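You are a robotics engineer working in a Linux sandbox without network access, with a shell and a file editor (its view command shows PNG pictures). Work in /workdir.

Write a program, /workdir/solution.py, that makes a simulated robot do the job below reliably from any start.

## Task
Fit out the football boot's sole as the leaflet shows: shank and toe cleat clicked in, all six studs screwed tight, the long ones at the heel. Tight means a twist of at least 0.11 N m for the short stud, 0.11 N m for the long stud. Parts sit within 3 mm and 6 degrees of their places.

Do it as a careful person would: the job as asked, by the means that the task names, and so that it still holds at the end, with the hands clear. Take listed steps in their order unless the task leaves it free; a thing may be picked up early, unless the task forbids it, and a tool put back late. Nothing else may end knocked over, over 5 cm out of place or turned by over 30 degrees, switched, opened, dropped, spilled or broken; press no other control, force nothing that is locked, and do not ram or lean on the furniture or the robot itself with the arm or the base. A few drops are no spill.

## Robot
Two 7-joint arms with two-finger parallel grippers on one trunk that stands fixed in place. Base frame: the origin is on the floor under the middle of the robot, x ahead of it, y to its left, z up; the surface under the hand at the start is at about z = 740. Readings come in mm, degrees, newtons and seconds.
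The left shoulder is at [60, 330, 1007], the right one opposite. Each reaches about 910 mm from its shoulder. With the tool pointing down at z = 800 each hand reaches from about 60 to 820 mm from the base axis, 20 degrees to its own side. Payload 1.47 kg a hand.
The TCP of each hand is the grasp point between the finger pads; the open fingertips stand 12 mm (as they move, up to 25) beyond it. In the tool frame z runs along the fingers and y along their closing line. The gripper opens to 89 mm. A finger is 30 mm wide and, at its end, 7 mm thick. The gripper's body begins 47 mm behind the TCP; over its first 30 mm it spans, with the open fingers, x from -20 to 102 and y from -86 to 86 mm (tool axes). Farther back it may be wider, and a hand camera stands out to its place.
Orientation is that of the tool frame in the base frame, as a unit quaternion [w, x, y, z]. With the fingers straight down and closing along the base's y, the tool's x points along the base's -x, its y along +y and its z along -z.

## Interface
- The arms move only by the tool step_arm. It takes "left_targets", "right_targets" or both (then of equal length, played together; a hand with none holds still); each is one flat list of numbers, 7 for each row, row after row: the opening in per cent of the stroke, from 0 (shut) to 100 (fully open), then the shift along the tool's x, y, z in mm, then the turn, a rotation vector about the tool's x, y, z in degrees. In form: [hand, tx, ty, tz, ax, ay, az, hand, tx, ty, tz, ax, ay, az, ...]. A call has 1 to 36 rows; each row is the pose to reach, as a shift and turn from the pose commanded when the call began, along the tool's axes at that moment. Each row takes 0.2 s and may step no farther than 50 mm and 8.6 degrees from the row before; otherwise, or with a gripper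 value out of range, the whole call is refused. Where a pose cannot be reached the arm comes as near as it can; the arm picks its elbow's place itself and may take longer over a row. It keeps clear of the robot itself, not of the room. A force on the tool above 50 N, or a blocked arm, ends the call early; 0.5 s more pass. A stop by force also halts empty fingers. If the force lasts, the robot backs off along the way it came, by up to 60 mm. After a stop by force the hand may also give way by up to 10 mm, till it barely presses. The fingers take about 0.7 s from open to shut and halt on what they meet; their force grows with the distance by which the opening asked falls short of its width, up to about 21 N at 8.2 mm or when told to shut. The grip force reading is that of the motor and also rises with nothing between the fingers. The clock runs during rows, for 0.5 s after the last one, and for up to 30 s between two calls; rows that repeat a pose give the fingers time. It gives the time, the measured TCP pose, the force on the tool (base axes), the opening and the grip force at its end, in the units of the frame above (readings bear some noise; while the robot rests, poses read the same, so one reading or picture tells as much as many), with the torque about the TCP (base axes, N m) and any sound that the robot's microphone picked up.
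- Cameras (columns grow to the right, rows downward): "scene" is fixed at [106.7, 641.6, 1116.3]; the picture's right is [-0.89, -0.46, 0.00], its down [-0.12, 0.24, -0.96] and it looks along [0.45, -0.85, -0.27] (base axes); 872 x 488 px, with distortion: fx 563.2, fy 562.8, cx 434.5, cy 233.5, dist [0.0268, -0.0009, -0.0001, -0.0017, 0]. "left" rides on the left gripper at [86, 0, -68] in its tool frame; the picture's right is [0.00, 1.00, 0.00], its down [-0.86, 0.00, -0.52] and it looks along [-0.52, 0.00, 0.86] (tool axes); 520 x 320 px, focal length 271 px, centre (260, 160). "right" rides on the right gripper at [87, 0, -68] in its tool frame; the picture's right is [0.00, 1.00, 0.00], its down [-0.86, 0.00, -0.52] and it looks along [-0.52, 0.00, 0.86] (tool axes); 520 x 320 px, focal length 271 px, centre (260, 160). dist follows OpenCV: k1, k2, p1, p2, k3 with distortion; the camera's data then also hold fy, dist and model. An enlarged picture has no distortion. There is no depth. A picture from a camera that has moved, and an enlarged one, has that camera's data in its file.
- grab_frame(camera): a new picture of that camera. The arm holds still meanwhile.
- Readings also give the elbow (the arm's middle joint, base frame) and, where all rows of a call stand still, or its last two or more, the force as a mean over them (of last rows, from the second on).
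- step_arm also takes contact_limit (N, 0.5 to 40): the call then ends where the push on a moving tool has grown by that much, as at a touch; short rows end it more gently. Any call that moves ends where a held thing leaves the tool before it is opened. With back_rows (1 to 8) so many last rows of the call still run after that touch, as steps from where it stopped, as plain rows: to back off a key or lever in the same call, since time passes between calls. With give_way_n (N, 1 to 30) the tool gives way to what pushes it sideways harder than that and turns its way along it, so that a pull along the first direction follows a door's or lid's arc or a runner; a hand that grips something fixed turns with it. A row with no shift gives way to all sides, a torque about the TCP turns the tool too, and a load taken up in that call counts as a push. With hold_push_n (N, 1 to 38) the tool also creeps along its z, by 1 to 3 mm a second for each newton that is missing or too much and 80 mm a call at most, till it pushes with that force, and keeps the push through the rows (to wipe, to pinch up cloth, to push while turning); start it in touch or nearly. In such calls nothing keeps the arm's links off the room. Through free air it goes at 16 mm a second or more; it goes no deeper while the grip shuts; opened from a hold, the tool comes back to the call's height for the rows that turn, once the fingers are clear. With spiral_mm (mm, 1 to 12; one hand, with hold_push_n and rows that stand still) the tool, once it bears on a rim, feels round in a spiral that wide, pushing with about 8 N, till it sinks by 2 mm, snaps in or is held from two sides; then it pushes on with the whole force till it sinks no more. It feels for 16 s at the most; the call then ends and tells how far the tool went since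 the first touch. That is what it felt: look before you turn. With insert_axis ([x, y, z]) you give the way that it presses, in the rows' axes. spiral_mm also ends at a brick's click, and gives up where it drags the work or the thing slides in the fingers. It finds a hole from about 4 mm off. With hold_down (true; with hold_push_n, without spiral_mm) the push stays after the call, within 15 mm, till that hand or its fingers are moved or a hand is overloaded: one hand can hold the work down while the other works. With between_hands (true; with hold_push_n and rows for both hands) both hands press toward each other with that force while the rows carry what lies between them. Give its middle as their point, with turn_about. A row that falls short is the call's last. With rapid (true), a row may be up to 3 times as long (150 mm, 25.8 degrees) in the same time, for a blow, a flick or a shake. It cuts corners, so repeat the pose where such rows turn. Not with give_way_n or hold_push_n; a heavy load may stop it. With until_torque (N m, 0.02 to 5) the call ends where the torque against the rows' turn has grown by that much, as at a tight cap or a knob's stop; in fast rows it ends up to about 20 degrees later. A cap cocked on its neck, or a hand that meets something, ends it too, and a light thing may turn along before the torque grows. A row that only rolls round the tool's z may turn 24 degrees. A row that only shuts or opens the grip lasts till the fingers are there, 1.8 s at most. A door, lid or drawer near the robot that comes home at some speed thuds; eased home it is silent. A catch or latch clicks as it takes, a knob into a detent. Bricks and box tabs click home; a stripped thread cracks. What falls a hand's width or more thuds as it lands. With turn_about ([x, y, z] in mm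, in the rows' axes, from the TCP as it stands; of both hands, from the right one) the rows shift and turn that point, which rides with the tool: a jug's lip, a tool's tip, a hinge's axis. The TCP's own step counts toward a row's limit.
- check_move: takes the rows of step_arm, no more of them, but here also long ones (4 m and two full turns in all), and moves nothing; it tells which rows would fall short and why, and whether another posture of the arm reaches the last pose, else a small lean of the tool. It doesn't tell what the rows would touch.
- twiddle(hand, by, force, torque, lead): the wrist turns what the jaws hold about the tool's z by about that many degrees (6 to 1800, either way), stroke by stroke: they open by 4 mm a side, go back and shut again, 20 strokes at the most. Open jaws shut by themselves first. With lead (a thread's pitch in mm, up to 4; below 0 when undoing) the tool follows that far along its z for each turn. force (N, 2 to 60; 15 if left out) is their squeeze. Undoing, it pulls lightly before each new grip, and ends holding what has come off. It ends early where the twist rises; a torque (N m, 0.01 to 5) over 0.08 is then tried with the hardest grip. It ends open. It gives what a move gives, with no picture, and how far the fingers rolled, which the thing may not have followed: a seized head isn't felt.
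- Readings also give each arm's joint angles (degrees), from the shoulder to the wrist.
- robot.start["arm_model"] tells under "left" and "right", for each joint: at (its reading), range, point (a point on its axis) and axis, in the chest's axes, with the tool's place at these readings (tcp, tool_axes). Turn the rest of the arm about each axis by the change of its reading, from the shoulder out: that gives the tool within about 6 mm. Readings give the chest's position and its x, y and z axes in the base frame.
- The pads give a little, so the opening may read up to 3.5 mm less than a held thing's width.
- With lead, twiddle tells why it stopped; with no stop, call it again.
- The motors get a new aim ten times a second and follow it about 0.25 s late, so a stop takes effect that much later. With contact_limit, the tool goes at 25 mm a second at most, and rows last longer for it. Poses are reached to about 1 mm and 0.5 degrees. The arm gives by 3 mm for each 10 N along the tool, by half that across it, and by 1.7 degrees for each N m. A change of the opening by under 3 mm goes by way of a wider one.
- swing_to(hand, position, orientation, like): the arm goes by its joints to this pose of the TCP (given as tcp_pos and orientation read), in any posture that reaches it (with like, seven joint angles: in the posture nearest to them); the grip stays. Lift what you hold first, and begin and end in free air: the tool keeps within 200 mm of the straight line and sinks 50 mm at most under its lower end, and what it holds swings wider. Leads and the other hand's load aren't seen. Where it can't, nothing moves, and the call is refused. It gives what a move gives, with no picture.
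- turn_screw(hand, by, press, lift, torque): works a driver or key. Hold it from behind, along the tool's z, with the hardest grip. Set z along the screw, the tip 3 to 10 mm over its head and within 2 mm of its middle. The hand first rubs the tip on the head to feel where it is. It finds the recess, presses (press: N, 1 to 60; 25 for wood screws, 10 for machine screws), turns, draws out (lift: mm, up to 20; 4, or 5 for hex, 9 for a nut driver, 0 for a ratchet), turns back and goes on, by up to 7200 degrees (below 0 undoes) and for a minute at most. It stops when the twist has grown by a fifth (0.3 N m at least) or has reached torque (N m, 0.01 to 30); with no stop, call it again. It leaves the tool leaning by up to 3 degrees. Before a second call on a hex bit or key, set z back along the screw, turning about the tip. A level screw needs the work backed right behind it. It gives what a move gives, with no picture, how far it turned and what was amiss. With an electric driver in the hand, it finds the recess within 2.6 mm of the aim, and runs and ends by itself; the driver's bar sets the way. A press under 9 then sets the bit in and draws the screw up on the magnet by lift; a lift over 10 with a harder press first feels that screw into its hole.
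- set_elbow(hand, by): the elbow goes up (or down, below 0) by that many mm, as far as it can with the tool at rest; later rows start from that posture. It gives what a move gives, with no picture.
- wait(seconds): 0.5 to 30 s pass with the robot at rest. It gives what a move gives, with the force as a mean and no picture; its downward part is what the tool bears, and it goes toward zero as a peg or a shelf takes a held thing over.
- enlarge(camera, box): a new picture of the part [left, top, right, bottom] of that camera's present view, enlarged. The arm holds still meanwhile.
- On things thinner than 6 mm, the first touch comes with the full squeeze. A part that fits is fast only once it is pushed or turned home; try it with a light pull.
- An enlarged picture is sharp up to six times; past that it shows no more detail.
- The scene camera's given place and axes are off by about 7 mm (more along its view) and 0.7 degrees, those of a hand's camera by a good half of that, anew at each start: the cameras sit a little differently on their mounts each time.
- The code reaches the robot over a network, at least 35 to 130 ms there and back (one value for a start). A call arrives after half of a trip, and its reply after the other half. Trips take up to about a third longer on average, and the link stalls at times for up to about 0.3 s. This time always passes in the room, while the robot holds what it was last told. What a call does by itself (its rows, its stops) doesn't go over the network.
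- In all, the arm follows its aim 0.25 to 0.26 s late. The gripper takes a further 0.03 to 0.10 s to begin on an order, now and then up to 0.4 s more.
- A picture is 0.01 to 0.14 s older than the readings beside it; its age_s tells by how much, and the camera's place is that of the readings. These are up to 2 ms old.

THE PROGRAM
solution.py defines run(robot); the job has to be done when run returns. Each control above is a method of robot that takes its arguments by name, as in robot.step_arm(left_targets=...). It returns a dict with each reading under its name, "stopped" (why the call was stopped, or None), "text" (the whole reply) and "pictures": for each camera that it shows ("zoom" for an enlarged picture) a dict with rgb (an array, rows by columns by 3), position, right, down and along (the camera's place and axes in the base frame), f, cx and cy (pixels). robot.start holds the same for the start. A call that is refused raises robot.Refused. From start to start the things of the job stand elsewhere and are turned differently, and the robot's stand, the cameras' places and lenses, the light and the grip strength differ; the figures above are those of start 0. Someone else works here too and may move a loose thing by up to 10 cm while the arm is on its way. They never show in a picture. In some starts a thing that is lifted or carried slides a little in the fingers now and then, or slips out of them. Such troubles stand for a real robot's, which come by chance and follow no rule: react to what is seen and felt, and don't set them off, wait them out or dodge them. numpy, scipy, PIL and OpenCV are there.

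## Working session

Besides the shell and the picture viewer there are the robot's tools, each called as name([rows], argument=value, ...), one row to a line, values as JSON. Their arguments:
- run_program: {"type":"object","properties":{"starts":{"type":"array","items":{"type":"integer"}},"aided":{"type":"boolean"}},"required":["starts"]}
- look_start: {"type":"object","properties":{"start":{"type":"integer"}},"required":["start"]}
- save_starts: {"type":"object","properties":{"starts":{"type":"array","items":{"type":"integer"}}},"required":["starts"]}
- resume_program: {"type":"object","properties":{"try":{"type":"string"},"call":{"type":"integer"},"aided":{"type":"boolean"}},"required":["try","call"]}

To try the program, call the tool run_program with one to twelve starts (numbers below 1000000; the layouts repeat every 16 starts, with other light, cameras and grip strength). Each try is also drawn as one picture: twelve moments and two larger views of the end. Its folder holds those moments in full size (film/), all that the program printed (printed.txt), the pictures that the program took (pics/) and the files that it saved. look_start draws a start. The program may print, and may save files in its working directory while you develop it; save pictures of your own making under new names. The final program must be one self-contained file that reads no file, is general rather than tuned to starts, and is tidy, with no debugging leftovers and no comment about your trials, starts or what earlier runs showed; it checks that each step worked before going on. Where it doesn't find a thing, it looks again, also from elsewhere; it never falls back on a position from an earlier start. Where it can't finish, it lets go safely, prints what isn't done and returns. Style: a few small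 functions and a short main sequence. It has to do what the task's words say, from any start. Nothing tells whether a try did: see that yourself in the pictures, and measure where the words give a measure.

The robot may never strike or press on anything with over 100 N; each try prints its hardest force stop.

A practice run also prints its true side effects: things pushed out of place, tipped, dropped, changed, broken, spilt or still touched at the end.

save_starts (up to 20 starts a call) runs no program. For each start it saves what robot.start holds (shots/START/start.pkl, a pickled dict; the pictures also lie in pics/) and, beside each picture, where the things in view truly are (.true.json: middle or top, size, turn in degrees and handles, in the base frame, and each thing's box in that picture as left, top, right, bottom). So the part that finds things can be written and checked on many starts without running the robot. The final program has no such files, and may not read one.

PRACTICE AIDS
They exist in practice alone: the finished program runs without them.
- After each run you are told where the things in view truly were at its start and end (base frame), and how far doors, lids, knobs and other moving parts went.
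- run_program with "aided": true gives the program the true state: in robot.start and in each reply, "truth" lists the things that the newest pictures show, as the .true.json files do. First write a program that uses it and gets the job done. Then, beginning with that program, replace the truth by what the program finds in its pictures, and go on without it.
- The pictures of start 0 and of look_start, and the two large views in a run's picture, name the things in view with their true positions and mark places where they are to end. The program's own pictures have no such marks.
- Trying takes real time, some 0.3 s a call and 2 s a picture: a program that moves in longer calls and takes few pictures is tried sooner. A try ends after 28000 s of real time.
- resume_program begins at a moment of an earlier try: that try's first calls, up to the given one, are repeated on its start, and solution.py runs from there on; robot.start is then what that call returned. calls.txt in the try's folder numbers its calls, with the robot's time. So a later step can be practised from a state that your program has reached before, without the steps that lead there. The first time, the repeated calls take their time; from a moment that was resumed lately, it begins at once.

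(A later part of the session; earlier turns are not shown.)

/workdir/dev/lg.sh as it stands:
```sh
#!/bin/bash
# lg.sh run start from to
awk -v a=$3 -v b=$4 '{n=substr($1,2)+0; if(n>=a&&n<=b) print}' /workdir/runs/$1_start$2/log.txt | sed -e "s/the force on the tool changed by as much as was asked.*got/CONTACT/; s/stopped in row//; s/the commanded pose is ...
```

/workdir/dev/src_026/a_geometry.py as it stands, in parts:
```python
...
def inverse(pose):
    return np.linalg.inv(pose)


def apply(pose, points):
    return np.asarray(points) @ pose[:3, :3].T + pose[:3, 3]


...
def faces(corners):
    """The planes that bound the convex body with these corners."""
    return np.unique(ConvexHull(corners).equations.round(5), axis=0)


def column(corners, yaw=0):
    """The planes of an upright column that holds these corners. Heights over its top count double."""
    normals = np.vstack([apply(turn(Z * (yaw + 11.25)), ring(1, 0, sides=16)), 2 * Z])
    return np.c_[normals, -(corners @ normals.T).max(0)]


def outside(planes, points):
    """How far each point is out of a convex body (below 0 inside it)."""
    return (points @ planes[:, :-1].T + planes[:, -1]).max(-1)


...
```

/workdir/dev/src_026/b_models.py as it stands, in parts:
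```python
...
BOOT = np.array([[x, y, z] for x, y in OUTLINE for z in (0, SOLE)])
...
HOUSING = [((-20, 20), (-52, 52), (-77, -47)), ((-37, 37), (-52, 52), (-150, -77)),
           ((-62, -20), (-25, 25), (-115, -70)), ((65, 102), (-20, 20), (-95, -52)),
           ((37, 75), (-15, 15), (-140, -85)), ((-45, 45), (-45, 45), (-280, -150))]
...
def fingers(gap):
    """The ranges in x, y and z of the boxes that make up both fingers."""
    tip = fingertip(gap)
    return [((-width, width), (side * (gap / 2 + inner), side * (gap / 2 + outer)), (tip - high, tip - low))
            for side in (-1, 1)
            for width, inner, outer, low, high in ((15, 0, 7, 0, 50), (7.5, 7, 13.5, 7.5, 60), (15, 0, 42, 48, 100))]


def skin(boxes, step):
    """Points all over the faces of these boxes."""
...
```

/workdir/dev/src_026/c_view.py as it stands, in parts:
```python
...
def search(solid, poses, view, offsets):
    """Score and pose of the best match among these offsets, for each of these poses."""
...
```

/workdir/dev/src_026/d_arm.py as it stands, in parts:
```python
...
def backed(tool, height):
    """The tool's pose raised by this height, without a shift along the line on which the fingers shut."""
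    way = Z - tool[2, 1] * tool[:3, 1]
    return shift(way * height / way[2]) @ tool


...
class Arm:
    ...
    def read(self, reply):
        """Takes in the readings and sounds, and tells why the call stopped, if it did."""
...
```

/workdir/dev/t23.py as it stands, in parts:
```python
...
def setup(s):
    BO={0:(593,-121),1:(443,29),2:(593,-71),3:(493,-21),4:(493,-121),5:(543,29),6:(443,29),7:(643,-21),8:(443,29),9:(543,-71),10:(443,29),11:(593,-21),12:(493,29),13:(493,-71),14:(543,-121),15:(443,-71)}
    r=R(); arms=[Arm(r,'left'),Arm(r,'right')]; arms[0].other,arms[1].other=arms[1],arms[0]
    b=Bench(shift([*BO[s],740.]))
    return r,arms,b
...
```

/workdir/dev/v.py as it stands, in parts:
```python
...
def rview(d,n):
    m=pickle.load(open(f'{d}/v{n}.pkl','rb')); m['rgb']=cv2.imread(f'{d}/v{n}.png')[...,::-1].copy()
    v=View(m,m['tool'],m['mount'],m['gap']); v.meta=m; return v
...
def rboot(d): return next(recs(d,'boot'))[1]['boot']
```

run_program(starts=[220,209,210,212,213,215,216,217,219,221,222,223], aided=true)

```text
start 220: the program ran to its end; ended at 1931 s after 971 calls; force stops 0; side effects: none; picture: runs/027_start220/film.png
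truly, at the start (base frame, mm): forefoot rail middle [347.0, 145.0, 744.0], turned -145.0 degrees; forefoot rail middle [585.0, 212.0, 744.0], turned -150.0 degrees; heel bridge middle [413.0, 229.0, 744.0], turned -113.0 degrees; arch shank middle [610.0, 307.0, 746.0], turned -166.0 degrees; toe cleat middle [666.0, 278.0, 747.0], turned 39.0 degrees; short stud middle [353.0, -10.0, 750.0], turned -120.0 degrees; short stud middle [411.0, -252.0, 750.0], turned -105.0 degrees; short stud middle [415.0, -46.0, 750.0], turned -8.0 degrees; short stud middle [489.0, -175.0, 760.0], turned -39.0 degrees; long stud middle [350.0, -170.0, 752.0], turned 76.0 degrees; long stud middle [529.0, -228.0, 749.0], turned -62.0 degrees
truly, at the end (base frame, mm): forefoot rail middle [517.0, 29.0, 877.0], turned -91.0 degrees; forefoot rail middle [563.0, 40.0, 749.0], turned -63.0 degrees; heel bridge middle [413.0, 229.0, 744.0], turned -113.0 degrees; arch shank middle [495.0, 92.0, 879.0], turned 90.0 degrees; toe cleat middle [491.0, -27.0, 880.0], turned -90.0 degrees; short stud middle [353.0, -10.0, 750.0], turned -120.0 degrees; short stud middle [411.0, -252.0, 750.0], turned -105.0 degrees; short stud middle [415.0, -46.0, 750.0], turned -8.0 degrees; short stud middle [489.0, -175.0, 760.0], turned -39.0 degrees; long stud middle [350.0, -170.0, 752.0], turned 76.0 degrees; long stud middle [529.0, -228.0, 749.0], turned -62.0 degrees
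Trying again: forced drop.
Trying again: forced drop.
Trying again: forced drop.
Trying again: forced drop.
Trying again: the fingers met something over the toe cleat.
Trying again: the fingers met something over the toe cleat.
Trying again: the left arm was stopped: stopped in row 3 (left hand): the held thing left the tool; the commanded pose is now the measured one.
Trying again: forced drop.
Trying again: forced drop.
Trying again: the left arm was stopped: stopped in row 2 (left hand): the held thing left the tool; the commanded pose is now the measured one.
Trying again: forced drop.
Trying again: forced drop.
Trying again: the left arm fell short.
Trying again: the forefoot rail is not where it was expected.
Trying again: the left arm fell short.
Trying again: the forefoot rail is not where it was expected.
Trying again: the forefoot rail is not where it was expected.
Trying again: the left arm fell short.
Trying again: the left arm fell short.
Trying again: the left arm fell short.
Trying again: the forefoot rail is not where it was expected.
Trying again: the forefoot rail is not where it was expected.
Trying again: the forefoot rail is not where it was expected.
Trying again: the forefoot rail is not where it was expected.
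Trying again: the forefoot rail is not where it was expected.
Stopped, as the forefoot rail could not be fitted. Not done: forefoot rail, heel bridge, short stud, short stud, short stud, short stud, long stud, long stud.

start 209: the program ran to its end; ended at 2028 s after 777 calls; force stops 0; side effects: none; picture: runs/027_start209/film.png
truly, at the start (base frame, mm): forefoot rail middle [326.0, 132.0, 744.0], turned -169.0 degrees; forefoot rail middle [290.0, 255.0, 744.0], turned -179.0 degrees; heel bridge middle [396.0, 296.0, 744.0], turned -124.0 degrees; arch shank middle [587.0, 207.0, 746.0], turned -2.0 degrees; toe cleat middle [565.0, 137.0, 747.0], turned -133.0 degrees; short stud middle [287.0, -102.0, 750.0], turned 133.0 degrees; short stud middle [324.0, -242.0, 750.0], turned -141.0 degrees; short stud middle [538.0, -112.0, 750.0], turned -160.0 degrees; short stud middle [439.0, -175.0, 760.0], turned -39.0 degrees; long stud middle [242.0, -115.0, 752.0], turned 154.0 degrees; long stud middle [565.0, -201.0, 752.0], turned 112.0 degrees
truly, at the end (base frame, mm): forefoot rail middle [419.0, 30.0, 877.0], turned 90.0 degrees; forefoot rail middle [468.0, 29.0, 877.0], turned 90.0 degrees; heel bridge middle [445.0, 136.0, 877.0], turned 180.0 degrees; arch shank middle [445.0, 92.0, 879.0], turned -90.0 degrees; toe cleat middle [441.0, -27.0, 880.0], turned -90.0 degrees; short stud middle [467.0, 5.0, 885.0], turned 44.0 degrees; short stud middle [418.0, 53.0, 885.0], turned 103.0 degrees; short stud middle [418.0, 5.0, 885.0], turned 105.0 degrees; short stud middle [467.0, 53.0, 885.0], turned -137.0 degrees; long stud middle [465.0, 136.0, 887.0], turned -134.0 degrees; long stud middle [424.0, 136.0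, 887.0], turned 75.0 degrees; red scrap tray middle [475.0, 740.0, 760.0], turned -90.0 degrees; new roughing drum middle [315.0, 780.0, 758.0], turned -90.0 degrees
Trying again: forced drop.
Trying again: forced drop.
Trying again: forced drop.
Trying again: forced drop.
Trying again: forced drop.
Trying again: forced drop.
Trying again: forced drop.
Trying again: forced drop.

start 210: the program ran to its end; ended at 2014 s after 921 calls; force stops 0; side effects: none; picture: runs/027_start210/film.png
truly, at the start (base frame, mm): forefoot rail middle [430.0, 65.0, 744.0], turned -1.0 degrees; forefoot rail middle [462.0, 142.0, 744.0], turned -176.0 degrees; heel bridge middle [527.0, 146.0, 744.0], turned -83.0 degrees; arch shank middle [661.0, 163.0, 746.0], turned 90.0 degrees; toe cleat middle [622.0, 196.0, 747.0], turned 88.0 degrees; short stud middle [541.0, -229.0, 760.0], turned -90.0 degrees; short stud middle [398.0, -298.0, 750.0], turned -163.0 degrees; short stud middle [654.0, -200.0, 750.0], turned 116.0 degrees; short stud middle [589.0, -275.0, 760.0], turned -39.0 degrees; long stud middle [466.0, -255.0, 752.0], turned -87.0 degrees; long stud middle [743.0, -218.0, 752.0], turned 142.0 degrees
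truly, at the end (base frame, mm): forefoot rail middle [569.0, -71.0, 877.0], turned 90.0 degrees; forefoot rail middle [618.0, -71.0, 877.0], turned -90.0 degrees; heel bridge middle [596.0, 36.0, 877.0], turned 0.0 degrees; arch shank middle [595.0, -8.0, 879.0], turned 90.0 degrees; toe cleat middle [591.0, -127.0, 880.0], turned -90.0 degrees; short stud middle [556.0, -129.0, 758.0], turned -167.0 degrees; short stud middle [569.0, -95.0, 885.0], turned 107.0 degrees; short stud middle [569.0, -47.0, 885.0], turned -71.0 degrees; short stud middle [618.0, -95.0, 885.0], turned -134.0 degrees; long stud middle [466.0, -255.0, 752.0], turned -87.0 degrees; long stud middle [743.0, -218.0, 752.0], turned 142.0 degrees; new roughing drum middle [465.0, 680.0, 758.0], turned -90.0 degrees; red scrap tray middle [625.0, 640.0, 760.0], turned -90.0 degrees; brass brush middle [595.0, 880.0, 844.0], turned -90.0 degrees; spindle guard middle [608.0, 880.0, 847.0], turned -90.0 degrees; worn roughing drum middle [595.0, 880.0, 800.0], turned -90.0 degrees
Trying again: forced drop.
Trying again: forced drop.
Trying again: the forefoot rail did not come up.
Trying again: forced drop.
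Trying again: forced drop.
Trying again: forced drop.
Trying again: forced drop.
Trying again: forced drop.
Trying again: the fingers cannot get at the short stud.
Stopped, as no short stud was found. Not done: short stud, long stud, long stud.

start 212: the program ran to its end; ended at 1777 s after 807 calls; force stops 1, the hardest at 50 N; side effects: fb stud2 is still touched; picture: runs/027_start212/film.png
truly, at the start (base frame, mm): forefoot rail middle [337.0, -50.0, 744.0], turned 136.0 degrees; forefoot rail middle [343.0, 124.0, 744.0], turned 64.0 degrees; heel bridge middle [545.0, 152.0, 744.0], turned -98.0 degrees; arch shank middle [612.0, 301.0, 746.0], turned -162.0 degrees; toe cleat middle [548.0, 89.0, 747.0], turned -124.0 degrees; short stud middle [338.0, -119.0, 750.0], turned 107.0 degrees; short stud middle [392.0, -393.0, 750.0], turned -8.0 degrees; short stud middle [491.0, -216.0, 748.0], turned 102.0 degrees; short stud middle [548.0, -286.0, 750.0], turned -157.0 degrees; long stud middle [402.0, -329.0, 749.0], turned 43.0 degrees; long stud middle [489.0, -371.0, 762.0], turned -5.0 degrees
truly, at the end (base frame, mm): forefoot rail middle [518.0, -121.0, 877.0], turned -90.0 degrees; forefoot rail middle [469.0, -121.0, 877.0], turned 90.0 degrees; heel bridge middle [495.0, -14.0, 877.0], turned 0.0 degrees; arch shank middle [495.0, -58.0, 879.0], turned 90.0 degrees; toe cleat middle [491.0, -177.0, 880.0], turned -90.0 degrees; short stud middle [468.0, -97.0, 885.0], turned -139.0 degrees; short stud middle [517.0, -145.0, 885.0], turned -74.0 degrees; short stud middle [468.0, -145.0, 885.0], turned 49.0 degrees; long stud middle [402.0, -329.0, 749.0], turned 43.0 degrees; long stud middle [489.0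, -371.0, 762.0], turned -5.0 degrees; red scrap tray middle [525.0, 590.0, 760.0], turned -90.0 degrees
Trying again: forced drop.
Trying again: forced drop.
Trying again: forced drop.
Trying again: forced drop.
Trying again: forced drop.
Trying again: forced drop.
Trying again: the right arm was stopped: stopped in row 2 (right hand): the force on the tool passed its limit at 50 N (the readings are from after the stop); the commanded pose is now the measured one.
Trying again: the short stud does not sit in its place.
Stopped, as no short stud was found. Not done: short stud, long stud, long stud.

start 213: the program ran to its end; ended at 1453 s after 761 calls; force stops 0; side effects: none; picture: runs/027_start213/film.png
truly, at the start (base frame, mm): forefoot rail middle [342.0, 10.0, 744.0], turned 76.0 degrees; forefoot rail middle [625.0, 193.0, 744.0], turned 74.0 degrees; heel bridge middle [575.0, 320.0, 744.0], turned -55.0 degrees; arch shank middle [678.0, 301.0, 746.0], turned 118.0 degrees; toe cleat middle [730.0, 254.0, 747.0], turned -141.0 degrees; short stud middle [455.0, 4.0, 750.0], turned 133.0 degrees; short stud middle [415.0, -190.0, 750.0], turned 54.0 degrees; short stud middle [539.0, -129.0, 760.0], turned -56.0 degrees; short stud middle [539.0, -175.0, 760.0], turned -39.0 degrees; long stud middle [377.0, -139.0, 752.0], turned -168.0 degrees; long stud middle [458.0, -251.0, 750.0], turned -81.0 degrees
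truly, at the end (base frame, mm): forefoot rail middle [342.0, 10.0, 744.0], turned 76.0 degrees; forefoot rail middle [626.0, 192.0, 744.0], turned 74.0 degrees; heel bridge middle [575.0, 323.0, 744.0], turned -54.0 degrees; arch shank middle [545.0, 92.0, 879.0], turned -90.0 degrees; short stud middle [455.0, 4.0, 750.0], turned 133.0 degrees; short stud middle [415.0, -190.0, 750.0], turned 54.0 degrees; short stud middle [539.0, -129.0, 760.0], turned -56.0 degrees; short stud middle [539.0, -175.0, 760.0], turned -39.0 degrees; long stud middle [377.0, -139.0, 752.0], turned -168.0 degrees; long stud middle [458.0, -251.0, 750.0], turned -81.0 degrees; red scrap tray middle [547.0, 735.0, 760.0], turned -85.0 degrees
Trying again: forced drop.
Trying again: forced drop.
Trying again: the left arm was stopped: stopped in row 16 (left hand): the held thing left the tool; the commanded pose is now the measured one.
Trying again: forced drop.
Trying again: the left arm fell short.
Trying again: the left arm fell short.
Trying again: the left arm fell short.
Trying again: the left arm fell short.
Trying again: the left arm fell short.
Trying again: the left arm fell short.
Trying again: the left arm fell short.
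Trying again: the left arm fell short.
Trying again: the left arm fell short.
Trying again: the left arm fell short.
Trying again: the left arm fell short.
Trying again: the left arm fell short.
Trying again: the left arm fell short.
Trying again: the left arm fell short.
Trying again: the left arm fell short.
Stopped, as the toe cleat could not be fitted. Not done: toe cleat, forefoot rail, forefoot rail, heel bridge, short stud, short stud, short stud, short stud, long stud, long stud.

start 215: the program ran to its end; ended at 860 s after 295 calls; force stops 0; side effects: none; picture: runs/027_start215/film.png
truly, at the start (base frame, mm): forefoot rail middle [535.0, 280.0, 744.0], turned 109.0 degrees; forefoot rail middle [523.0, 134.0, 744.0], turned 133.0 degrees; heel bridge middle [761.0, 231.0, 744.0], turned -64.0 degrees; arch shank middle [686.0, 327.0, 746.0], turned -122.0 degrees; toe cleat middle [786.0, 122.0, 747.0], turned 103.0 degrees; short stud middle [493.0, -60.0, 750.0], turned -178.0 degrees; short stud middle [529.0, -315.0, 750.0], turned 162.0 degrees; short stud middle [639.0, -179.0, 760.0], turned -56.0 degrees; short stud middle [639.0, -225.0, 760.0], turned -39.0 degrees; long stud middle [480.0, -237.0, 752.0], turned -95.0 degrees; long stud middle [639.0, -271.0, 762.0], turned -5.0 degrees
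truly, at the end (base frame, mm): forefoot rail middle [535.0, 280.0, 744.0], turned 109.0 degrees; forefoot rail middle [523.0, 134.0, 744.0], turned 133.0 degrees; heel bridge middle [761.0, 231.0, 744.0], turned -64.0 degrees; arch shank middle [645.0, 42.0, 879.0], turned 89.0 degrees; toe cleat middle [717.0, 27.0, 747.0], turned 97.0 degrees; short stud middle [493.0, -60.0, 750.0], turned -178.0 degrees; short stud middle [529.0, -315.0, 750.0], turned 162.0 degrees; short stud middle [639.0, -179.0, 760.0], turned -56.0 degrees; short stud middle [639.0, -225.0, 760.0], turned -39.0 degrees; long stud middle [480.0, -237.0, 752.0], turned -95.0 degrees; long stud middle [639.0, -271.0, 762.0], turned -5.0 degrees
Trying again: forced drop.
Trying again: forced drop.
Trying again: forced drop.
Trying again: the fingers cannot get at the toe cleat.
Trying again: the fingers cannot get at the toe cleat.
Trying again: the fingers cannot get at the toe cleat.
Trying again: the fingers cannot get at the toe cleat.
Trying again: the fingers cannot get at the toe cleat.
Trying again: the fingers cannot get at the toe cleat.
Trying again: the fingers cannot get at the toe cleat.
Trying again: the fingers cannot get at the toe cleat.
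Trying again: the fingers cannot get at the toe cleat.
Trying again: the fingers cannot get at the toe cleat.
Trying again: the fingers cannot get at the toe cleat.
Trying again: the fingers cannot get at the toe cleat.
Trying again: the fingers cannot get at the toe cleat.
Trying again: the fingers cannot get at the toe cleat.
Trying again: the fingers cannot get at the toe cleat.
Stopped, as the toe cleat could not be fitted. Not done: toe cleat, forefoot rail, forefoot rail, heel bridge, short stud, short stud, short stud, short stud, long stud, long stud.

start 216: the program ran to its end; ended at 1103 s after 562 calls; force stops 0; side effects: fb cleat on the floor; picture: runs/027_start216/film.png
truly, at the start (base frame, mm): forefoot rail middle [557.0, 97.0, 744.0], turned 155.0 degrees; forefoot rail middle [343.0, 40.0, 744.0], turned -129.0 degrees; heel bridge middle [431.0, 303.0, 744.0], turned -70.0 degrees; arch shank middle [552.0, 396.0, 746.0], turned 6.0 degrees; toe cleat middle [536.0, 308.0, 747.0], turned 7.0 degrees; short stud middle [361.0, -115.0, 750.0], turned -141.0 degrees; short stud middle [253.0, -187.0, 750.0], turned 50.0 degrees; short stud middle [537.0, 43.0, 750.0], turned -12.0 degrees; short stud middle [582.0, -111.0, 750.0], turned -74.0 degrees; long stud middle [255.0, -118.0, 752.0], turned -48.0 degrees; long stud middle [597.0, -221.0, 752.0], turned -162.0 degrees; leaflet middle [730.0, 21.0, 873.0], turned -90.0 degrees
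truly, at the end (base frame, mm): forefoot rail middle [557.0, 97.0, 744.0], turned 155.0 degrees; forefoot rail middle [343.0, 40.0, 744.0], turned -129.0 degrees; heel bridge middle [431.0, 303.0, 744.0], turned -70.0 degrees; arch shank middle [445.0, 92.0, 879.0], turned -90.0 degrees; short stud middle [361.0, -115.0, 750.0], turned -141.0 degrees; short stud middle [253.0, -187.0, 750.0], turned 50.0 degrees; short stud middle [537.0, 43.0, 750.0], turned -12.0 degrees; long stud middle [255.0, -118.0, 752.0], turned -48.0 degrees; long stud middle [597.0, -221.0, 752.0], turned -162.0 degrees; red scrap tray middle [446.0, 709.0, 760.0], turned -86.0 degrees
Trying again: forced drop.
Trying again: forced drop.
Trying again: the left arm fell short.
Trying again: the left arm fell short.
Trying again: the left arm fell short.
Trying again: the left arm fell short.
Trying again: the left arm fell short.
Trying again: the left arm fell short.
Trying again: the left arm fell short.
Trying again: the left arm fell short.
Trying again: the left arm fell short.
Trying again: the left arm fell short.
Trying again: the left arm fell short.
Trying again: the left arm fell short.
Trying again: the left arm fell short.
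Trying again: the left arm fell short.
Stopped, as the toe cleat could not be fitted. Not done: toe cleat, forefoot rail, forefoot rail, heel bridge, short stud, short stud, short stud, short stud, long stud, long stud.

start 217: the program ran to its end; ended at 2271 s after 1059 calls; force stops 0; side effects: fb stud1 on the floor; picture: runs/027_start217/film.png
truly, at the start (base frame, mm): forefoot rail middle [627.0, 258.0, 744.0], turned 81.0 degrees; forefoot rail middle [468.0, 304.0, 744.0], turned -137.0 degrees; heel bridge middle [542.0, 155.0, 744.0], turned -87.0 degrees; arch shank middle [448.0, 213.0, 746.0], turned -109.0 degrees; toe cleat middle [706.0, 10.0, 747.0], turned 166.0 degrees; short stud middle [422.0, -163.0, 750.0], turned 45.0 degrees; short stud middle [409.0, -351.0, 750.0], turned 136.0 degrees; short stud middle [526.0, -177.0, 750.0], turned 32.0 degrees; short stud middle [539.0, -275.0, 760.0], turned -39.0 degrees; long stud middle [358.0, -281.0, 752.0], turned -81.0 degrees; long stud middle [539.0, -321.0, 762.0], turned -5.0 degrees
truly, at the end (base frame, mm): forefoot rail middle [568.0, -71.0, 877.0], turned -90.0 degrees; forefoot rail middle [519.0, -71.0, 877.0], turned -90.0 degrees; heel bridge middle [544.0, 36.0, 877.0], turned -180.0 degrees; arch shank middle [545.0, -8.0, 879.0], turned 90.0 degrees; toe cleat middle [541.0, -127.0, 880.0], turned -90.0 degrees; short stud middle [519.0, -95.0, 885.0], turned -15.0 degrees; short stud middle [519.0, -47.0, 885.0], turned 78.0 degrees; short stud middle [567.0, -95.0, 885.0], turned -133.0 degrees; long stud middle [358.0, -281.0, 752.0], turned -81.0 degrees; long stud middle [539.0, -321.0, 762.0], turned -5.0 degrees; red scrap tray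 middle [575.0, 640.0, 760.0], turned -90.0 degrees; new roughing drum middle [415.0, 680.0, 758.0], turned -90.0 degrees
Trying again: forced drop.
Trying again: forced drop.
Trying again: forced drop.
Trying again: forced drop.
Trying again: forced drop.
Trying again: forced drop.
Trying again: the forefoot rail has moved too far in the fingers.
Trying again: the forefoot rail has moved too far in the fingers.
Trying again: forced drop.
Trying again: forced drop.
Trying again: forced drop.
Trying again: forced drop.
Trying again: the short stud is not where it was expected.
Stopped, as no short stud was found. Not done: short stud, long stud, long stud.

start 219: the program ran to its end; ended at 1854 s after 660 calls; force stops 0; side effects: none; picture: runs/027_start219/film.png
truly, at the start (base frame, mm): forefoot rail middle [472.0, 196.0, 744.0], turned -39.0 degrees; forefoot rail middle [716.0, 9.0, 744.0], turned 178.0 degrees; heel bridge middle [549.0, 265.0, 744.0], turned -85.0 degrees; arch shank middle [661.0, 194.0, 746.0], turned 109.0 degrees; toe cleat middle [696.0, 131.0, 747.0], turned -146.0 degrees; short stud middle [449.0, -60.0, 750.0], turned -39.0 degrees; short stud middle [541.0, -271.0, 760.0], turned -73.0 degrees; short stud middle [657.0, -128.0, 750.0], turned -92.0 degrees; short stud middle [703.0, -123.0, 750.0], turned 53.0 degrees; long stud middle [541.0, -225.0, 762.0], turned -22.0 degrees; long stud middle [706.0, -270.0, 752.0], turned 55.0 degrees
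truly, at the end (base frame, mm): forefoot rail middle [618.0, -21.0, 877.0], turned -90.0 degrees; forefoot rail middle [569.0, -21.0, 877.0], turned 90.0 degrees; heel bridge middle [595.0, 87.0, 877.0], turned 0.0 degrees; arch shank middle [595.0, 42.0, 879.0], turned 90.0 degrees; toe cleat middle [591.0, -77.0, 880.0], turned -90.0 degrees; short stud middle [569.0, -45.0, 885.0], turned 168.0 degrees; short stud middle [617.0, 3.0, 885.0], turned -134.0 degrees; short stud middle [568.0, 3.0, 885.0], turned -134.0 degrees; short stud middle [618.0, -45.0, 885.0], turned -76.0 degrees; long stud middle [615.0, 86.0, 887.0], turned 165.0 degrees; long stud middle [574.0, 86.0, 887.0], turned -14.0 degrees
Trying again: forced drop.
Trying again: forced drop.
Trying again: the forefoot rail has moved too far in the fingers.
Trying again: the forefoot rail has moved too far in the fingers.
Trying again: forced drop.

start 221: the program ran to its end; ended at 2352 s after 908 calls; force stops 0; side effects: none; picture: runs/027_start221/film.png
truly, at the start (base frame, mm): forefoot rail middle [399.0, -41.0, 744.0], turned -103.0 degrees; forefoot rail middle [333.0, 176.0, 744.0], turned -58.0 degrees; heel bridge middle [419.0, 135.0, 744.0], turned -95.0 degrees; arch shank middle [709.0, 123.0, 746.0], turned 159.0 degrees; toe cleat middle [562.0, 185.0, 747.0], turned -106.0 degrees; short stud middle [354.0, -159.0, 750.0], turned 25.0 degrees; short stud middle [392.0, -286.0, 748.0], turned 175.0 degrees; short stud middle [589.0, -168.0, 750.0], turned 41.0 degrees; short stud middle [547.0, -198.0, 750.0], turned -172.0 degrees; long stud middle [339.0, -306.0, 752.0], turned 101.0 degrees; long stud middle [470.0, -382.0, 749.0], turned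 -20.0 degrees
truly, at the end (base frame, mm): forefoot rail middle [469.0, -71.0, 877.0], turned -90.0 degrees; forefoot rail middle [518.0, -70.0, 877.0], turned -90.0 degrees; heel bridge middle [495.0, 37.0, 877.0], turned 0.0 degrees; arch shank middle [495.0, -8.0, 879.0], turned -90.0 degrees; toe cleat middle [491.0, -127.0, 880.0], turned -90.0 degrees; short stud middle [469.0, -47.0, 885.0], turned -138.0 degrees; short stud middle [518.0, -47.0, 885.0], turned 44.0 degrees; short stud middle [469.0, -95.0, 885.0], turned 46.0 degrees; short stud middle [518.0, -95.0, 885.0], turned 165.0 degrees; long stud middle [474.0, 36.0, 887.0], turned 44.0 degrees; long stud middle [515.0, 36.0, 887.0], turned -79.0 degrees; red scrap tray middle [525.0, 640.0, 760.0], turned -90.0 degrees; new roughing drum middle [365.0, 680.0, 758.0], turned -90.0 degrees; spindle guard middle [508.0, 880.0, 847.0], turned -90.0 degrees
Trying again: forced drop.
Trying again: forced drop.
Trying again: forced drop.
Trying again: the toe cleat is not clicked in.
Trying again: forced drop.
Trying again: forced drop.
Trying again: forced drop.
Trying again: forced drop.
Trying again: forced drop.
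Trying again: forced drop.
Trying again: forced drop.

start 222: the program ran to its end; ended at 2586 s after 981 calls; force stops 0; side effects: none; picture: runs/027_start222/film.png
truly, at the start (base frame, mm): forefoot rail middle [657.0, -140.0, 744.0], turned 97.0 degrees; forefoot rail middle [361.0, 36.0, 744.0], turned 17.0 degrees; heel bridge middle [588.0, 107.0, 744.0], turned -121.0 degrees; arch shank middle [656.0, 45.0, 746.0], turned 75.0 degrees; toe cleat middle [666.0, -19.0, 747.0], turned -111.0 degrees; short stud middle [461.0, -277.0, 750.0], turned -55.0 degrees; short stud middle [512.0, -416.0, 750.0], turned -111.0 degrees; short stud middle [683.0, -220.0, 750.0], turned -96.0 degrees; short stud middle [645.0, -232.0, 750.0], turned -89.0 degrees; long stud middle [344.0, -242.0, 752.0], turned 9.0 degrees; long stud middle [670.0, -399.0, 752.0], turned -40.0 degrees; new roughing drum middle [415.0, 630.0, 758.0], turned -90.0 degrees; red scrap tray middle [575.0, 590.0, 760.0], turned -90.0 degrees; clamp flange middle [545.0, 830.0, 862.0], turned -90.0 degrees; brass brush middle [545.0, 830.0, 844.0], turned -90.0 degrees; spindle guard middle [558.0, 830.0, 847.0], turned -90.0 degrees
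truly, at the end (base frame, mm): forefoot rail middle [568.0, -121.0, 877.0], turned 90.0 degrees; forefoot rail middle [519.0, -121.0, 877.0], turned 90.0 degrees; heel bridge middle [545.0, -14.0, 877.0], turned 180.0 degrees; arch shank middle [545.0, -58.0, 879.0], turned 90.0 degrees; toe cleat middle [541.0, -177.0, 880.0], turned -90.0 degrees; short stud middle [567.0, -145.0, 885.0], turned -171.0 degrees; short stud middle [518.0, -97.0, 885.0], turned 103.0 degrees; short stud middle [567.0, -97.0, 885.0], turned 164.0 degrees; short stud middle [518.0, -145.0, 885.0], turned 165.0 degrees; long stud middle [566.0, -14.0, 887.0], turned 107.0 degrees; long stud middle [525.0, -14.0, 887.0], turned -132.0 degrees; new roughing drum middle [415.0, 630.0, 758.0], turned -90.0 degrees; red scrap tray middle [575.0, 590.0, 760.0], turned -90.0 degrees; spindle guard middle [558.0, 830.0, 847.0], turned -90.0 degrees; brass brush middle [545.0, 830.0, 844.0], turned -90.0 degrees
Trying again: forced drop.
Trying again: forced drop.
Trying again: forced drop.
Trying again: forced drop.
Trying again: forced drop.
Trying again: forced drop.
Trying again: forced drop.
Trying again: forced drop.
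Trying again: forced drop.
Trying again: forced drop.

start 223: the program ran to its end; ended at 2584 s after 1008 calls; force stops 0; side effects: none; picture: runs/027_start223/film.png
truly, at the start (base frame, mm): forefoot rail middle [364.0, 242.0, 744.0], turned 170.0 degrees; forefoot rail middle [306.0, 41.0, 744.0], turned -25.0 degrees; heel bridge middle [535.0, 178.0, 744.0], turned -62.0 degrees; arch shank middle [581.0, 322.0, 746.0], turned 115.0 degrees; toe cleat middle [600.0, 3.0, 747.0], turned -20.0 degrees; short stud middle [355.0, -238.0, 750.0], turned -149.0 degrees; short stud middle [309.0, -257.0, 750.0], turned -128.0 degrees; short stud middle [440.0, -182.0, 748.0], turned -7.0 degrees; short stud middle [543.0, -138.0, 750.0], turned 109.0 degrees; long stud middle [243.0, -287.0, 752.0], turned -83.0 degrees; long stud middle [439.0, -321.0, 762.0], turned -5.0 degrees
truly, at the end (base frame, mm): forefoot rail middle [419.0, -71.0, 877.0], turned -90.0 degrees; forefoot rail middle [468.0, -70.0, 877.0], turned -90.0 degrees; heel bridge middle [445.0, 36.0, 877.0], turned 0.0 degrees; arch shank middle [445.0, -8.0, 879.0], turned 90.0 degrees; toe cleat middle [441.0, -127.0, 880.0], turned -90.0 degrees; short stud middle [468.0, -95.0, 885.0], turned 74.0 degrees; short stud middle [419.0, -95.0, 885.0], turned 168.0 degrees; short stud middle [468.0, -47.0, 885.0], turned 165.0 degrees; short stud middle [419.0, -47.0, 885.0], turned -103.0 degrees; long stud middle [465.0, 36.0, 887.0], turned 166.0 degrees; long stud middle [424.0, 36.0, 887.0], turned -77.0 degrees; red scrap tray middle [475.0, 640.0, 760.0], turned -90.0 degrees; new roughing drum middle [315.0, 680.0, 758.0], turned -90.0 degrees
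Trying again: forced drop.
Trying again: forced drop.
Trying again: forced drop.
Trying again: forced drop.
Trying again: forced drop.
Trying again: forced drop.
Trying again: forced drop.
Trying again: the fingers met something over the heel bridge.
Trying again: forced drop.
Trying again: forced drop.
Trying again: forced drop.
Trying again: forced drop.
Trying again: forced drop.
```

```bash
cd /workdir; grep -n "FAILED\|FORCED\|-> toe cleat\|plan toe" runs/027_start213/log.txt | sed 's/  */ /g' | cut -d: -f2- | cut -c1-190 | sed -n 5,24p; echo; n=$(grep "passed its limit" runs/027_start212/log.txt | head -1 | cut -c2-4); dev/lg.sh 027 212 $((n-50)) $((n+75)) 215 | grep -v "none best"
```

```text
[110 210s] carry FAILED: forced drop
[151 290s] carry FAILED: the left arm was stopped: stopped in row 16 (left hand): the held thing left the tool; the commanded pose is now the measured one
[192 351s] plan toe cleat at [730.1 254.5 749.3] y130 t0 left cost 2.9 tilt 10->10 roll [ 11. 44. -54.]->[-8. 49. 45.] side -0 depth 3.0 w 11.7/26 to [540.8 -27.1 882.3] y180 t0 0s
[195 355s] identify [730.1 254.5 749.3] -> toe cleat 0.74/1 [730.4 254.5 749.3] y130 t0 | true [730.0, 254.0, 747.0] y-141 t0 0s
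[195 355s] plan toe cleat at [730.4 254.5 749.3] y130 t0 left cost 2.4 tilt 10->10 roll [ 11. 44. -54.]->[-8. 49. 45.] side 0 depth 3.0 w 11.7/26 to [540.8 -27.1 882.3] y180 t0 0s
[207 374s] FORCED DROP toe cleat [559.5 9.9 931.8]
[207 374s] carry FAILED: forced drop
[333 603s] identify [518.2 676. 748.3] -> toe cleat 0.46/0 [514.2 690.5 746.1] y-86 t90 | true [558.0, 23.0, 755.0] y-127 t90 1s
[333 603s] plan toe cleat at [514.2 690.5 746.1] y-86 t90 left cost 13.7 tilt 10->56 roll [ 13. 29. 132.]->[ 43. 76. -156.] side 8 depth 0.4 w 27.9/42 to [503. 409. 750.9] y0 t24 2s
[337 613s] identify [514.2 690.5 746.1] -> toe cleat 0.47/1 [529.7 679.3 746.1] y-5 t90 | true [558.0, 23.0, 755.0] y-127 t90 1s
[337 613s] plan toe cleat at [529.7 679.3 746.1] y-5 t90 left cost 13.1 tilt 10->56 roll [ -15. 33. -115.]->[ 43. 76. -156.] side 8 depth 0.4 w 27.9/42 to [503. 409. 750.9] y0 t24 2s
[347 638s] identify [529.7 679.3 746.1] -> toe cleat 0.59/1 [521.6 692.1 746.1] y-90 t90 | true [558.0, 23.0, 755.0] y-127 t90 0s
[347 638s] plan toe cleat at [521.6 692.1 746.1] y-90 t90 left cost 13.5 tilt 10->56 roll [ 13. 30. 127.]->[ 43. 76. -156.] side 8 depth 0.4 w 27.9/42 to [503. 409. 750.9] y0 t24 2s
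[350 644s] identify [521.6 692.1 746.1] -> toe cleat 0.46/1 [527.3 679.1 746.1] y-9 t90 | true [558.0, 23.0, 755.0] y-127 t90 0s
[350 644s] plan toe cleat at [527.3 679.1 746.1] y-9 t90 left cost 13.3 tilt 10->56 roll [ -14. 31. -120.]->[ 43. 76. -156.] side 8 depth 0.4 w 27.9/42 to [503. 409. 750.9] y0 t24 2s
[360 668s] identify [527.3 679.1 746.1] -> toe cleat 0.59/2 [521.6 696.2 746.1] y-90 t90 | true [558.0, 23.0, 755.0] y-127 t90 0s
[360 668s] plan toe cleat at [521.6 696.2 746.1] y-90 t90 left cost 13.5 tilt 10->56 roll [ 13. 31. 127.]->[ 43. 76. -156.] side 8 depth 0.4 w 27.9/42 to [503. 409. 750.9] y0 t24 2s
[366 679s] pick_up FAILED: the left arm fell short
[376 695s] plan toe cleat at [521.6 696.2 746.1] y-90 t90 left cost 19.5 tilt 10->56 roll [ 13. 31. 127.]->[ 43. 76. -156.] side 8 depth 0.4 w 27.9/42 to [503. 409. 750.9] y0 t24 2s
[387 720s] identify [521.6 696.2 746.1] -> toe cleat 0.55/2 [520.5 697.2 746.1] y-89 t90 | true [558.0, 23.0, 755.0] y-127 t90 1s

[509 1139s] hunt True
[509 1139s] plan short stud at [340.7 43.5 748.9] y-36 t39 right cost 5.1 tilt 0->39 roll [ 0. 31. 1.]->[-13. 102. -19.] side -8 depth 3.0 w 19.4/33 to [468.5 -96.9 889.2] y-90 t0 0s
[514 1151s] identify [340.7 43.5 748.9] -> short stud 0.52/1 [340.9 43.8 748.9] y-35 t39 | true [341, 43, 749] y-162 t38 1s
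[514 1151s] plan short stud at [340.9 43.8 748.9] y-35 t39 right cost 4.6 tilt 0->39 roll [ 0. 31. 1.]->[-13. 102. -19.] side -8 depth 3.0 w 19.4/33 to [468.5 -96.9 889.2] y-90 t0 0s
[523 1164s] picked gap 19.6 of 19.4
[526 1170s] right {} [475.6, -96.4, 946] F [-0.2, 0.2, -0.6] gap 31.2 ['heard: thud, thud']
[526 1170s] FORCED DROP short stud [475.6 -96.4 946. ]
[526 1170s] carry FAILED: forced drop
[531 1178s] on sole short stud False score 0.38 off [6. 3.1 0. ] yaw 48.7 | true [468, -145, 885] y49 t0
[551 1214s] identify [ 391.4 -115. 748.1] -> short stud 0.60/0 [ 388.3 -119.9 748.9] y176 t39 | true [388, -120, 749] y122 t38 1s
[551 1214s] hunt True
[551 1214s] plan short stud at [ 388.3 -119.9 748.9] y176 t39 right cost 11.8 tilt 30->69 roll [-85. 28. -30.]->[53. 91. 31.] side -11 depth 3.0 w 19.4/26 to [468.5 -96.9 889.2] y30 t0 0s
[557 1230s] identify [ 388.3 -119.9 748.9] -> short stud 0.53/1 [ 388.2 -121. 748.9] y176 t39 | true [388, -120, 749] y122 t38 1s
[557 1230s] plan short stud at [ 388.2 -121. 748.9] y176 t39 right cost 11.3 tilt 30->69 roll [-84. 28. -30.]->[53. 91. 31.] side -11 depth 3.0 w 19.4/26 to [468.5 -96.9 889.2] y30 t0 0s
[559 1232s] right {} [388.6, -121.1, 832.7] F [0.1, 0.2, -0.6] gap 26.7 [' 2 (right hand): the force on the tool passed its limit at 50 N (the readings are from after the stop); ']
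[559 1232s] pick_up FAILED: the right arm was stopped: 2 (right hand): the force on the tool passed its limit at 50 N (the readings are from after the stop); 
[564 1241s] on sole short stud False score 0.37 off [6.1 3.1 0. ] yaw 48.6 | true [468, -145, 885] y49 t0
[567 1244s] hunt True
[567 1244s] plan short stud at [ 388.2 -121. 748.9] y176 t39 right cost 11.8 tilt 30->69 roll [-84. 28. -30.]->[53. 91. 31.] side -11 depth 3.0 w 19.4/26 to [468.5 -96.9 889.2] y30 t0 0s
[570 1252s] identify [ 388.2 -121. 748.9] -> short stud 0.52/2 [ 388.4 -121.2 748.9] y177 t39 | true [388, -120, 749] y122 t38 1s
[570 1252s] plan short stud at [ 388.4 -121.2 748.9] y177 t39 right cost 11.4 tilt 30->69 roll [-83. 28. -30.]->[53. 91. 31.] side -11 depth 3.0 w 19.4/26 to [468.5 -96.9 889.2] y30 t0 0s
[579 1265s] picked gap 19.4 of 19.4
[584 1277s] in hand short stud score 0.49 slide [-0.3 0. 1. ] pitch -2.3 gap 19.4 used False expected [468.3 -96.3 911.1] y29 t0 | true [469, -97, 912] y-32 t2
[589 1285s] right {'contact_limit': 6} [460.5, -83, 905.9] F [1.1, 0.3, -0.5] gap 19.1 [" 18 (right hand): CONTACT"]
[589 1285s] lowered, off [-0.1 0.1 -0.4]
[590 1302s] right {spiral} [460, -82.5, 903.7] F [6.1, 2.3, 5.2] gap 17.0 [' [-0.4, 0.5, -2.3]']
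[595 1308s] on sole short stud False score 0.56 off [-1.1 1.7 0. ] yaw 1.4 | true [468, -97, 889] y-59 t0
[602 1321s] on sole short stud True score 0.66 off [0.1 0. 0. ] yaw 60.8 | true [468, -97, 889] y-59 t0
[608 1364s] right twiddle {'by': 540} [468.4, -96.9, 908.7] F [0.2, 0.6, 0.8] gap 25.9 ['fingers rolled: 540.0', 'strokes: 5']
[613 1404s] right twiddle {'by': 540} [468.6, -97.3, 909.4] F [-0.2, 1.1, 0.1] gap 25.9 ['fingers rolled: 540.0', 'strokes: 5']
[618 1444s] right twiddle {'by': 540} [468.7, -96.8, 908.7] F [-0.5, -1, -0.6] gap 25.9 ['fingers rolled: 540.0', 'strokes: 5']
[623 1473s] right twiddle {'by': 540} [468.7, -97, 909.3] F [0.3, 0, -0.3] gap 25.9 ['fingers rolled: 251.0', 'strokes: 4', 'stopped: TORQUE']
[624 1475s] DONE short stud real 1217
```

```bash
cd /workdir; grep "FORCED\|DONE\|left the" runs/027_start212/log.txt | sed 's/  */ /g' | cut -c1-100 | tail -9; awk '$1>550 && $1<575' runs/027_start212/joints.txt; python3 - <<'P'
import cv2,numpy as np
f=cv2.imread('runs/027_start212/film.png'); a=cv2.resize(f[600:],(1040,325),interpolation=cv2.INTER_AREA)
b=np.hstack([cv2.imread(f'runs/027_start213/v{n}.png') for n in (333,347)])
cv2.imwrite('m_027a.png',np.vstack([a,b]))
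P
```

```text
[212 364s] FORCED DROP forefoot rail [436.9 -58.8 930.9]
[245 439s] FORCED DROP forefoot rail [380.8 13.3 825.6]
[303 546s] DONE forefoot rail real 665
[329 586s] DONE heel bridge real 688
[378 786s] DONE short stud real 774
[393 809s] FORCED DROP short stud [ 427.6 -132. 945.9]
[450 1022s] DONE short stud real 912
[526 1170s] FORCED DROP short stud [475.6 -96.4 946. ]
[624 1475s] DONE short stud real 1217
553 left [ 486.3  528.9 1049.3] tilt 0 [-18.  -2.  -7. 106.  -0.  76.  -0.] [  98.  350. 1302.]
556 right [ 388.4 -119.7  834.3] tilt 30 [  6.  -6.  19. 152.  60.  33.  68.] [  76. -313. 1304.]
558 right [ 389.  -120.7  835.3] tilt 30 [  6.  -6.  19. 152.  59.  33.  68.] [  72. -311. 1303.]
561 right [ 488.8 -529.3 1050.5] tilt 0 [-13.  -1. -12. 104.  -0.  77.   0.] [ 102. -352. 1301.]
563 right [ 460.9 -101.5  972.2] tilt 0 [ 14.  -2.  16. 118.   0.  64.  -0.] [  98. -306. 1300.]
566 right [446.8 -85.1 975.5] tilt 0 [ 15.  -3.  17. 118.   1.  64.  -0.] [  91. -305. 1303.]
569 right [ 389.1 -122.7  833.9] tilt 30 [ 10.  -6.  15. 152.  60.  32.  67.] [  75. -314. 1303.]
571 right [ 388.9 -123.2  833.9] tilt 30 [ 10.  -6.  14. 152.  60.  33.  66.] [  75. -314. 1303.]
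```

View /workdir/m_027a.png

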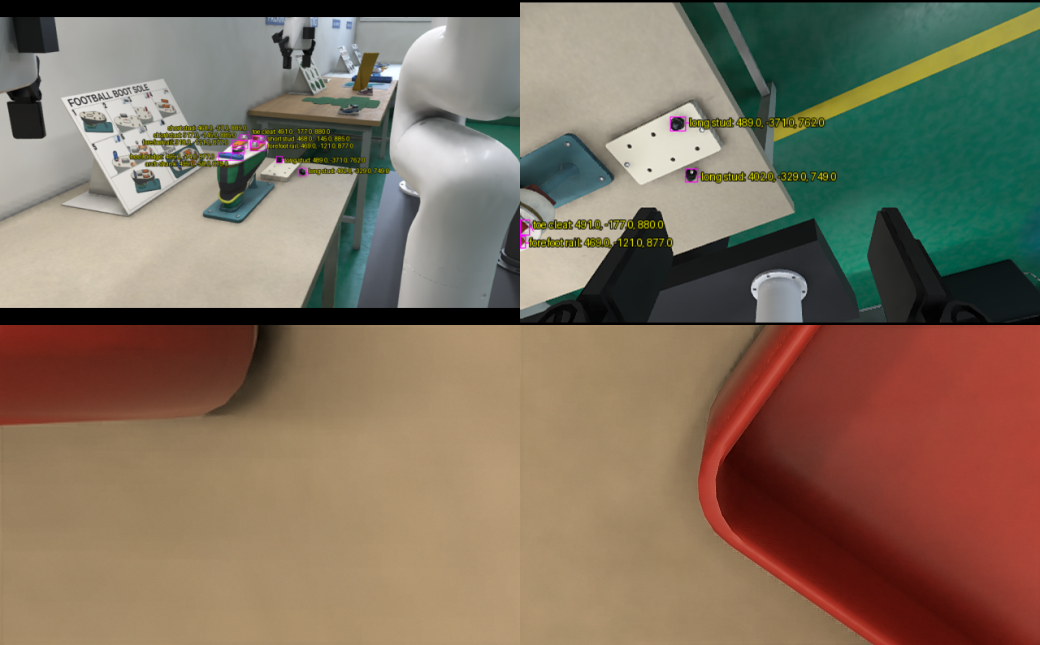

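```bash
cd /workdir/dev; export OMP_NUM_THREADS=1 OPENBLAS_NUM_THREADS=1; cat t23.py | head -20; cat > t82.py <<'P'
from t23 import *
d='/workdir/runs/027_start212'; B=rboot(d); r,arms,b=setup(4); arm=arms[1]
for n in (557,570):
    v=rview(d,n); T=v.tool; print(T.round(2)[:3], 'gap',v.meta['gap'])
    col=column(BOOT)@inverse(B); fb=faces(apply(B,BOOT))
    for down in (0,18,36,60):
        t=backed(T,-down)
        print(down,[ (outside(fb,apply(t,skin([bx],4))).min().round(0)) for bx in fingers(26)+HOUSING])
P
python3 t82.py | sed 's/np.float64//g'
cd ..; python3 - <<'P'
import glob,re,numpy as np
for f in sorted(glob.glob('/workdir/runs/027*/log.txt')):
    L=open(f).read().split('\n')
    B=np.array(re.search(r'boot \[(.*?)\]',[l for l in L if '] boot' in l][0])[1].split(),float); out=[]
    for i,l in enumerate(L):
        m=re.search(r'FORCED DROP (.*?) \[(.*?)\]',l)
        if m:
            p=np.array(m[2].split(),float)-B
            nx=next((x for x in L[i:] if f'-> {m[1]}' in x or 'DONE' in x),'')
            t=re.search(r'true \[(.*?)\] y\S+ t(\S+)',nx)
            q=(np.array(t[1].split(','),float)-B).round().astype(int).tolist() if t else None
            out.append(f"{m[1].split()[-1][:4]}{p.round().astype(int).tolist()}>{q}t{t and t[2]}".replace(' ',''))
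    print(f.split('/')[-2][-3:],' '.join(out))
P
```

```text
from v import *
class R:
    def __init__(s): s.start=start(0)
def setup(s):
    BO={0:(593,-121),1:(443,29),2:(593,-71),3:(493,-21),4:(493,-121),5:(543,29),6:(443,29),7:(643,-21),8:(443,29),9:(543,-71),10:(443,29),11:(593,-21),12:(493,29),13:(493,-71),14:(543,-121),15:(443,-71)}
    r=R(); arms=[Arm(r,'left'),Arm(r,'right')]; arms[0].other,arms[1].other=arms[1],arms[0]
    b=Bench(shift([*BO[s],740.]))
    return r,arms,b
if __name__=='__main__':
  ims=[]
  for s in map(int,sys.argv[1:]):
    r,arms,b=setup(s); d,M,B,T=dataset(s)
    b.missing=lambda:[]
    for a,m in zip(arms,M):
        for k in range(4):
            a.picture=lambda: load(f'{d}/s_{a.side}{k}.pkl',m); scan(b,a)
    t0=time.time(); b.find_leaflet()
    L=[t for t in T if t['name']=='leaflet'][0]
    print('layout',s,'leaflet out-of true front corners',[round(outside(b.leaflet[0],apply(shift([*L['centre'][:2],741])@turn(Z*(L['yaw']+90)),[-96,y,0]))) for y in(-210,210)] if b.leaflet else None,'%.1fs'%(time.time()-t0))
    HEAD={(3,-31):58,(3,-2):88,(4,102):-170,(4,43):133,(5,-81):-171,(12,-62):3,(13,175):-95,(13,-20):-85,(15,-7):84}
[[  -0.06   -1.      0.03  388.4 ]
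 [  -0.86    0.07    0.5  -119.7 ]
 [  -0.5     0.     -0.87  834.3 ]] gap 26.4
0 [(38.0), (32.0), (5.0), (71.0), (79.0), (72.0), (9.0), (19.0), (36.0), (62.0), (60.0), (69.0)]
18 [(38.0), (32.0), (5.0), (71.0), (79.0), (72.0), (8.0), (14.0), (34.0), (62.0), (60.0), (56.0)]
36 [(38.0), (32.0), (5.0), (71.0), (79.0), (72.0), (8.0), (9.0), (33.0), (62.0), (60.0), (47.0)]
60 [(38.0), (32.0), (5.0), (71.0), (79.0), (72.0), (8.0), (8.0), (33.0), (62.0), (60.0), (34.0)]
[[  -0.06   -1.      0.04  389.1 ]
 [  -0.86    0.07    0.5  -122.7 ]
 [  -0.5    -0.01   -0.87  833.9 ]] gap 26.1
0 [(37.0), (31.0), (4.0), (70.0), (78.0), (72.0), (9.0), (20.0), (36.0), (63.0), (62.0), (68.0)]
18 [(37.0), (31.0), (4.0), (70.0), (78.0), (72.0), (8.0), (14.0), (33.0), (63.0), (62.0), (58.0)]
36 [(37.0), (31.0), (4.0), (70.0), (77.0), (72.0), (8.0), (9.0), (33.0), (63.0), (62.0), (48.0)]
60 [(37.0), (31.0), (4.0), (70.0), (77.0), (71.0), (7.0), (8.0), (33.0), (63.0), (62.0), (36.0)]
209 shan[83,130,189]>[95,145,6]t0 shan[12,67,190]>[169,124,6]t0 rail[4,18,205]>[-12,35,142]t139 rail[47,170,190]>[-153,226,4]t0 rail[27,64,188]>[65,38,10]t90 rail[-2,226,174]>[-28,222,4]t0 stud[-117,-30,158]>[-121,-84,8]t90 stud[-55,-127,130]>[77,-66,8]t90
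210 clea[4,42,206]>[165,93,7]t180 clea[0,299,86]>[-39,345,6]t90 rail[-14,11,206]>[-131,213,4]t0 rail[-17,57,206]>[-103,3,4]t180 stud[26,-84,204]>[64,-159,8]t90 stud[11,-115,191]>[5,-150,26]t0 stud[-33,-28,205]>[64,-159,8]t90
212 clea[5,-30,189]>[12,31,140]t0 clea[95,-161,84]>[89,-106,7]t0 rail[-56,62,191]>[-76,99,4]t0 rail[-112,134,86]>[-85,108,4]t0 stud[-65,-11,206]>[-101,-272,10]t0 stud[-17,25,206]>[-105,1,9]t38
213 shan[39,125,191]>[94,150,13]t20 shan[41,297,86]>[35,228,8]t90 clea[16,-19,192]>[15,-6,15]t90
215 shan[24,229,132]>[18,266,6]t0 shan[0,62,190]>[4,105,140]t13 clea[59,22,206]>[74,48,7]t0
216 clea[32,64,204]>[-87,331,7]t180 clea[-23,54,205]>[-775,487,-733]t180
217 shan[-16,106,189]>[-202,110,8]t90 shan[-53,335,86]>[-76,296,6]t0 clea[78,10,190]>[99,36,7]t0 clea[30,-41,191]>[174,113,6]t90 rail[49,138,190]>[64,188,9]t9 rail[7,70,204]>[-5,108,142]t34 rail[-77,132,190]>[-80,90,4]t0 rail[-175,26,160]>[-155,20,4]t0 stud[-10,-82,204]>[1,-105,8]t90 stud[-64,-110,176]>[-59,79,8]t90
219 rail[-32,396,86]>[-24,354,4]t0 rail[-24,199,191]>[-28,242,9]t9 brid[-5,179,191]>[-22,217,4]t0
220 shan[72,195,145]>[89,221,6]t0 shan[23,122,193]>[44,142,15]t0 clea[80,91,190]>[98,125,7]t0 clea[53,26,204]>[203,85,7]t0 rail[31,41,205]>[104,118,4]t180 rail[4,17,204]>[-22,39,141]t24 rail[3,29,205]>[185,33,4]t0 rail[28,21,204]>[69,11,9]t14
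221 shan[49,96,190]>[86,114,6]t0 shan[8,242,146]>[18,230,6]t0 clea[0,-41,188]>[9,-5,140]t0 rail[-58,111,191]>[-82,141,4]t0 rail[-13,53,205]>[-32,78,137]t0 rail[-142,0,130]>[-126,16,4]t0 rail[-34,3,205]>[-119,25,4]t180 brid[-34,146,190]>[61,229,4]t0 brid[56,196,190]>[50,215,4]t0 stud[28,103,205]>[91,-85,8]t90
222 shan[77,132,192]>[103,158,6]t0 shan[45,102,190]>[108,143,6]t0 clea[73,38,190]>[93,65,7]t0 clea[77,24,191]>[82,52,7]t0 brid[38,175,188]>[36,197,4]t0 brid[-3,233,131]>[29,217,4]t0 stud[-11,-28,205]>[28,-46,142]t38 stud[-47,43,206]>[-31,-295,10]t0 stud[-158,246,86]>[-33,355,8]t90 stud[-64,22,206]>[-67,4,9]t105
223 shan[82,259,85]>[90,298,6]t0 shan[12,89,189]>[176,128,6]t0 clea[76,10,191]>[103,34,7]t0 clea[57,-15,190]>[95,-3,6]t90 rail[16,6,205]>[16,39,147]t163 rail[-30,13,205]>[-124,198,4]t180 rail[-60,71,190]>[-106,91,4]t180 brid[19,107,188]>[-53,191,4]t180 brid[-33,225,129]>[-50,188,4]t180 stud[36,-40,204]>[65,-54,10]t0 stud[-13,19,206]>[6,4,142]t38 stud[38,80,204]>[127,59,8]t90
```

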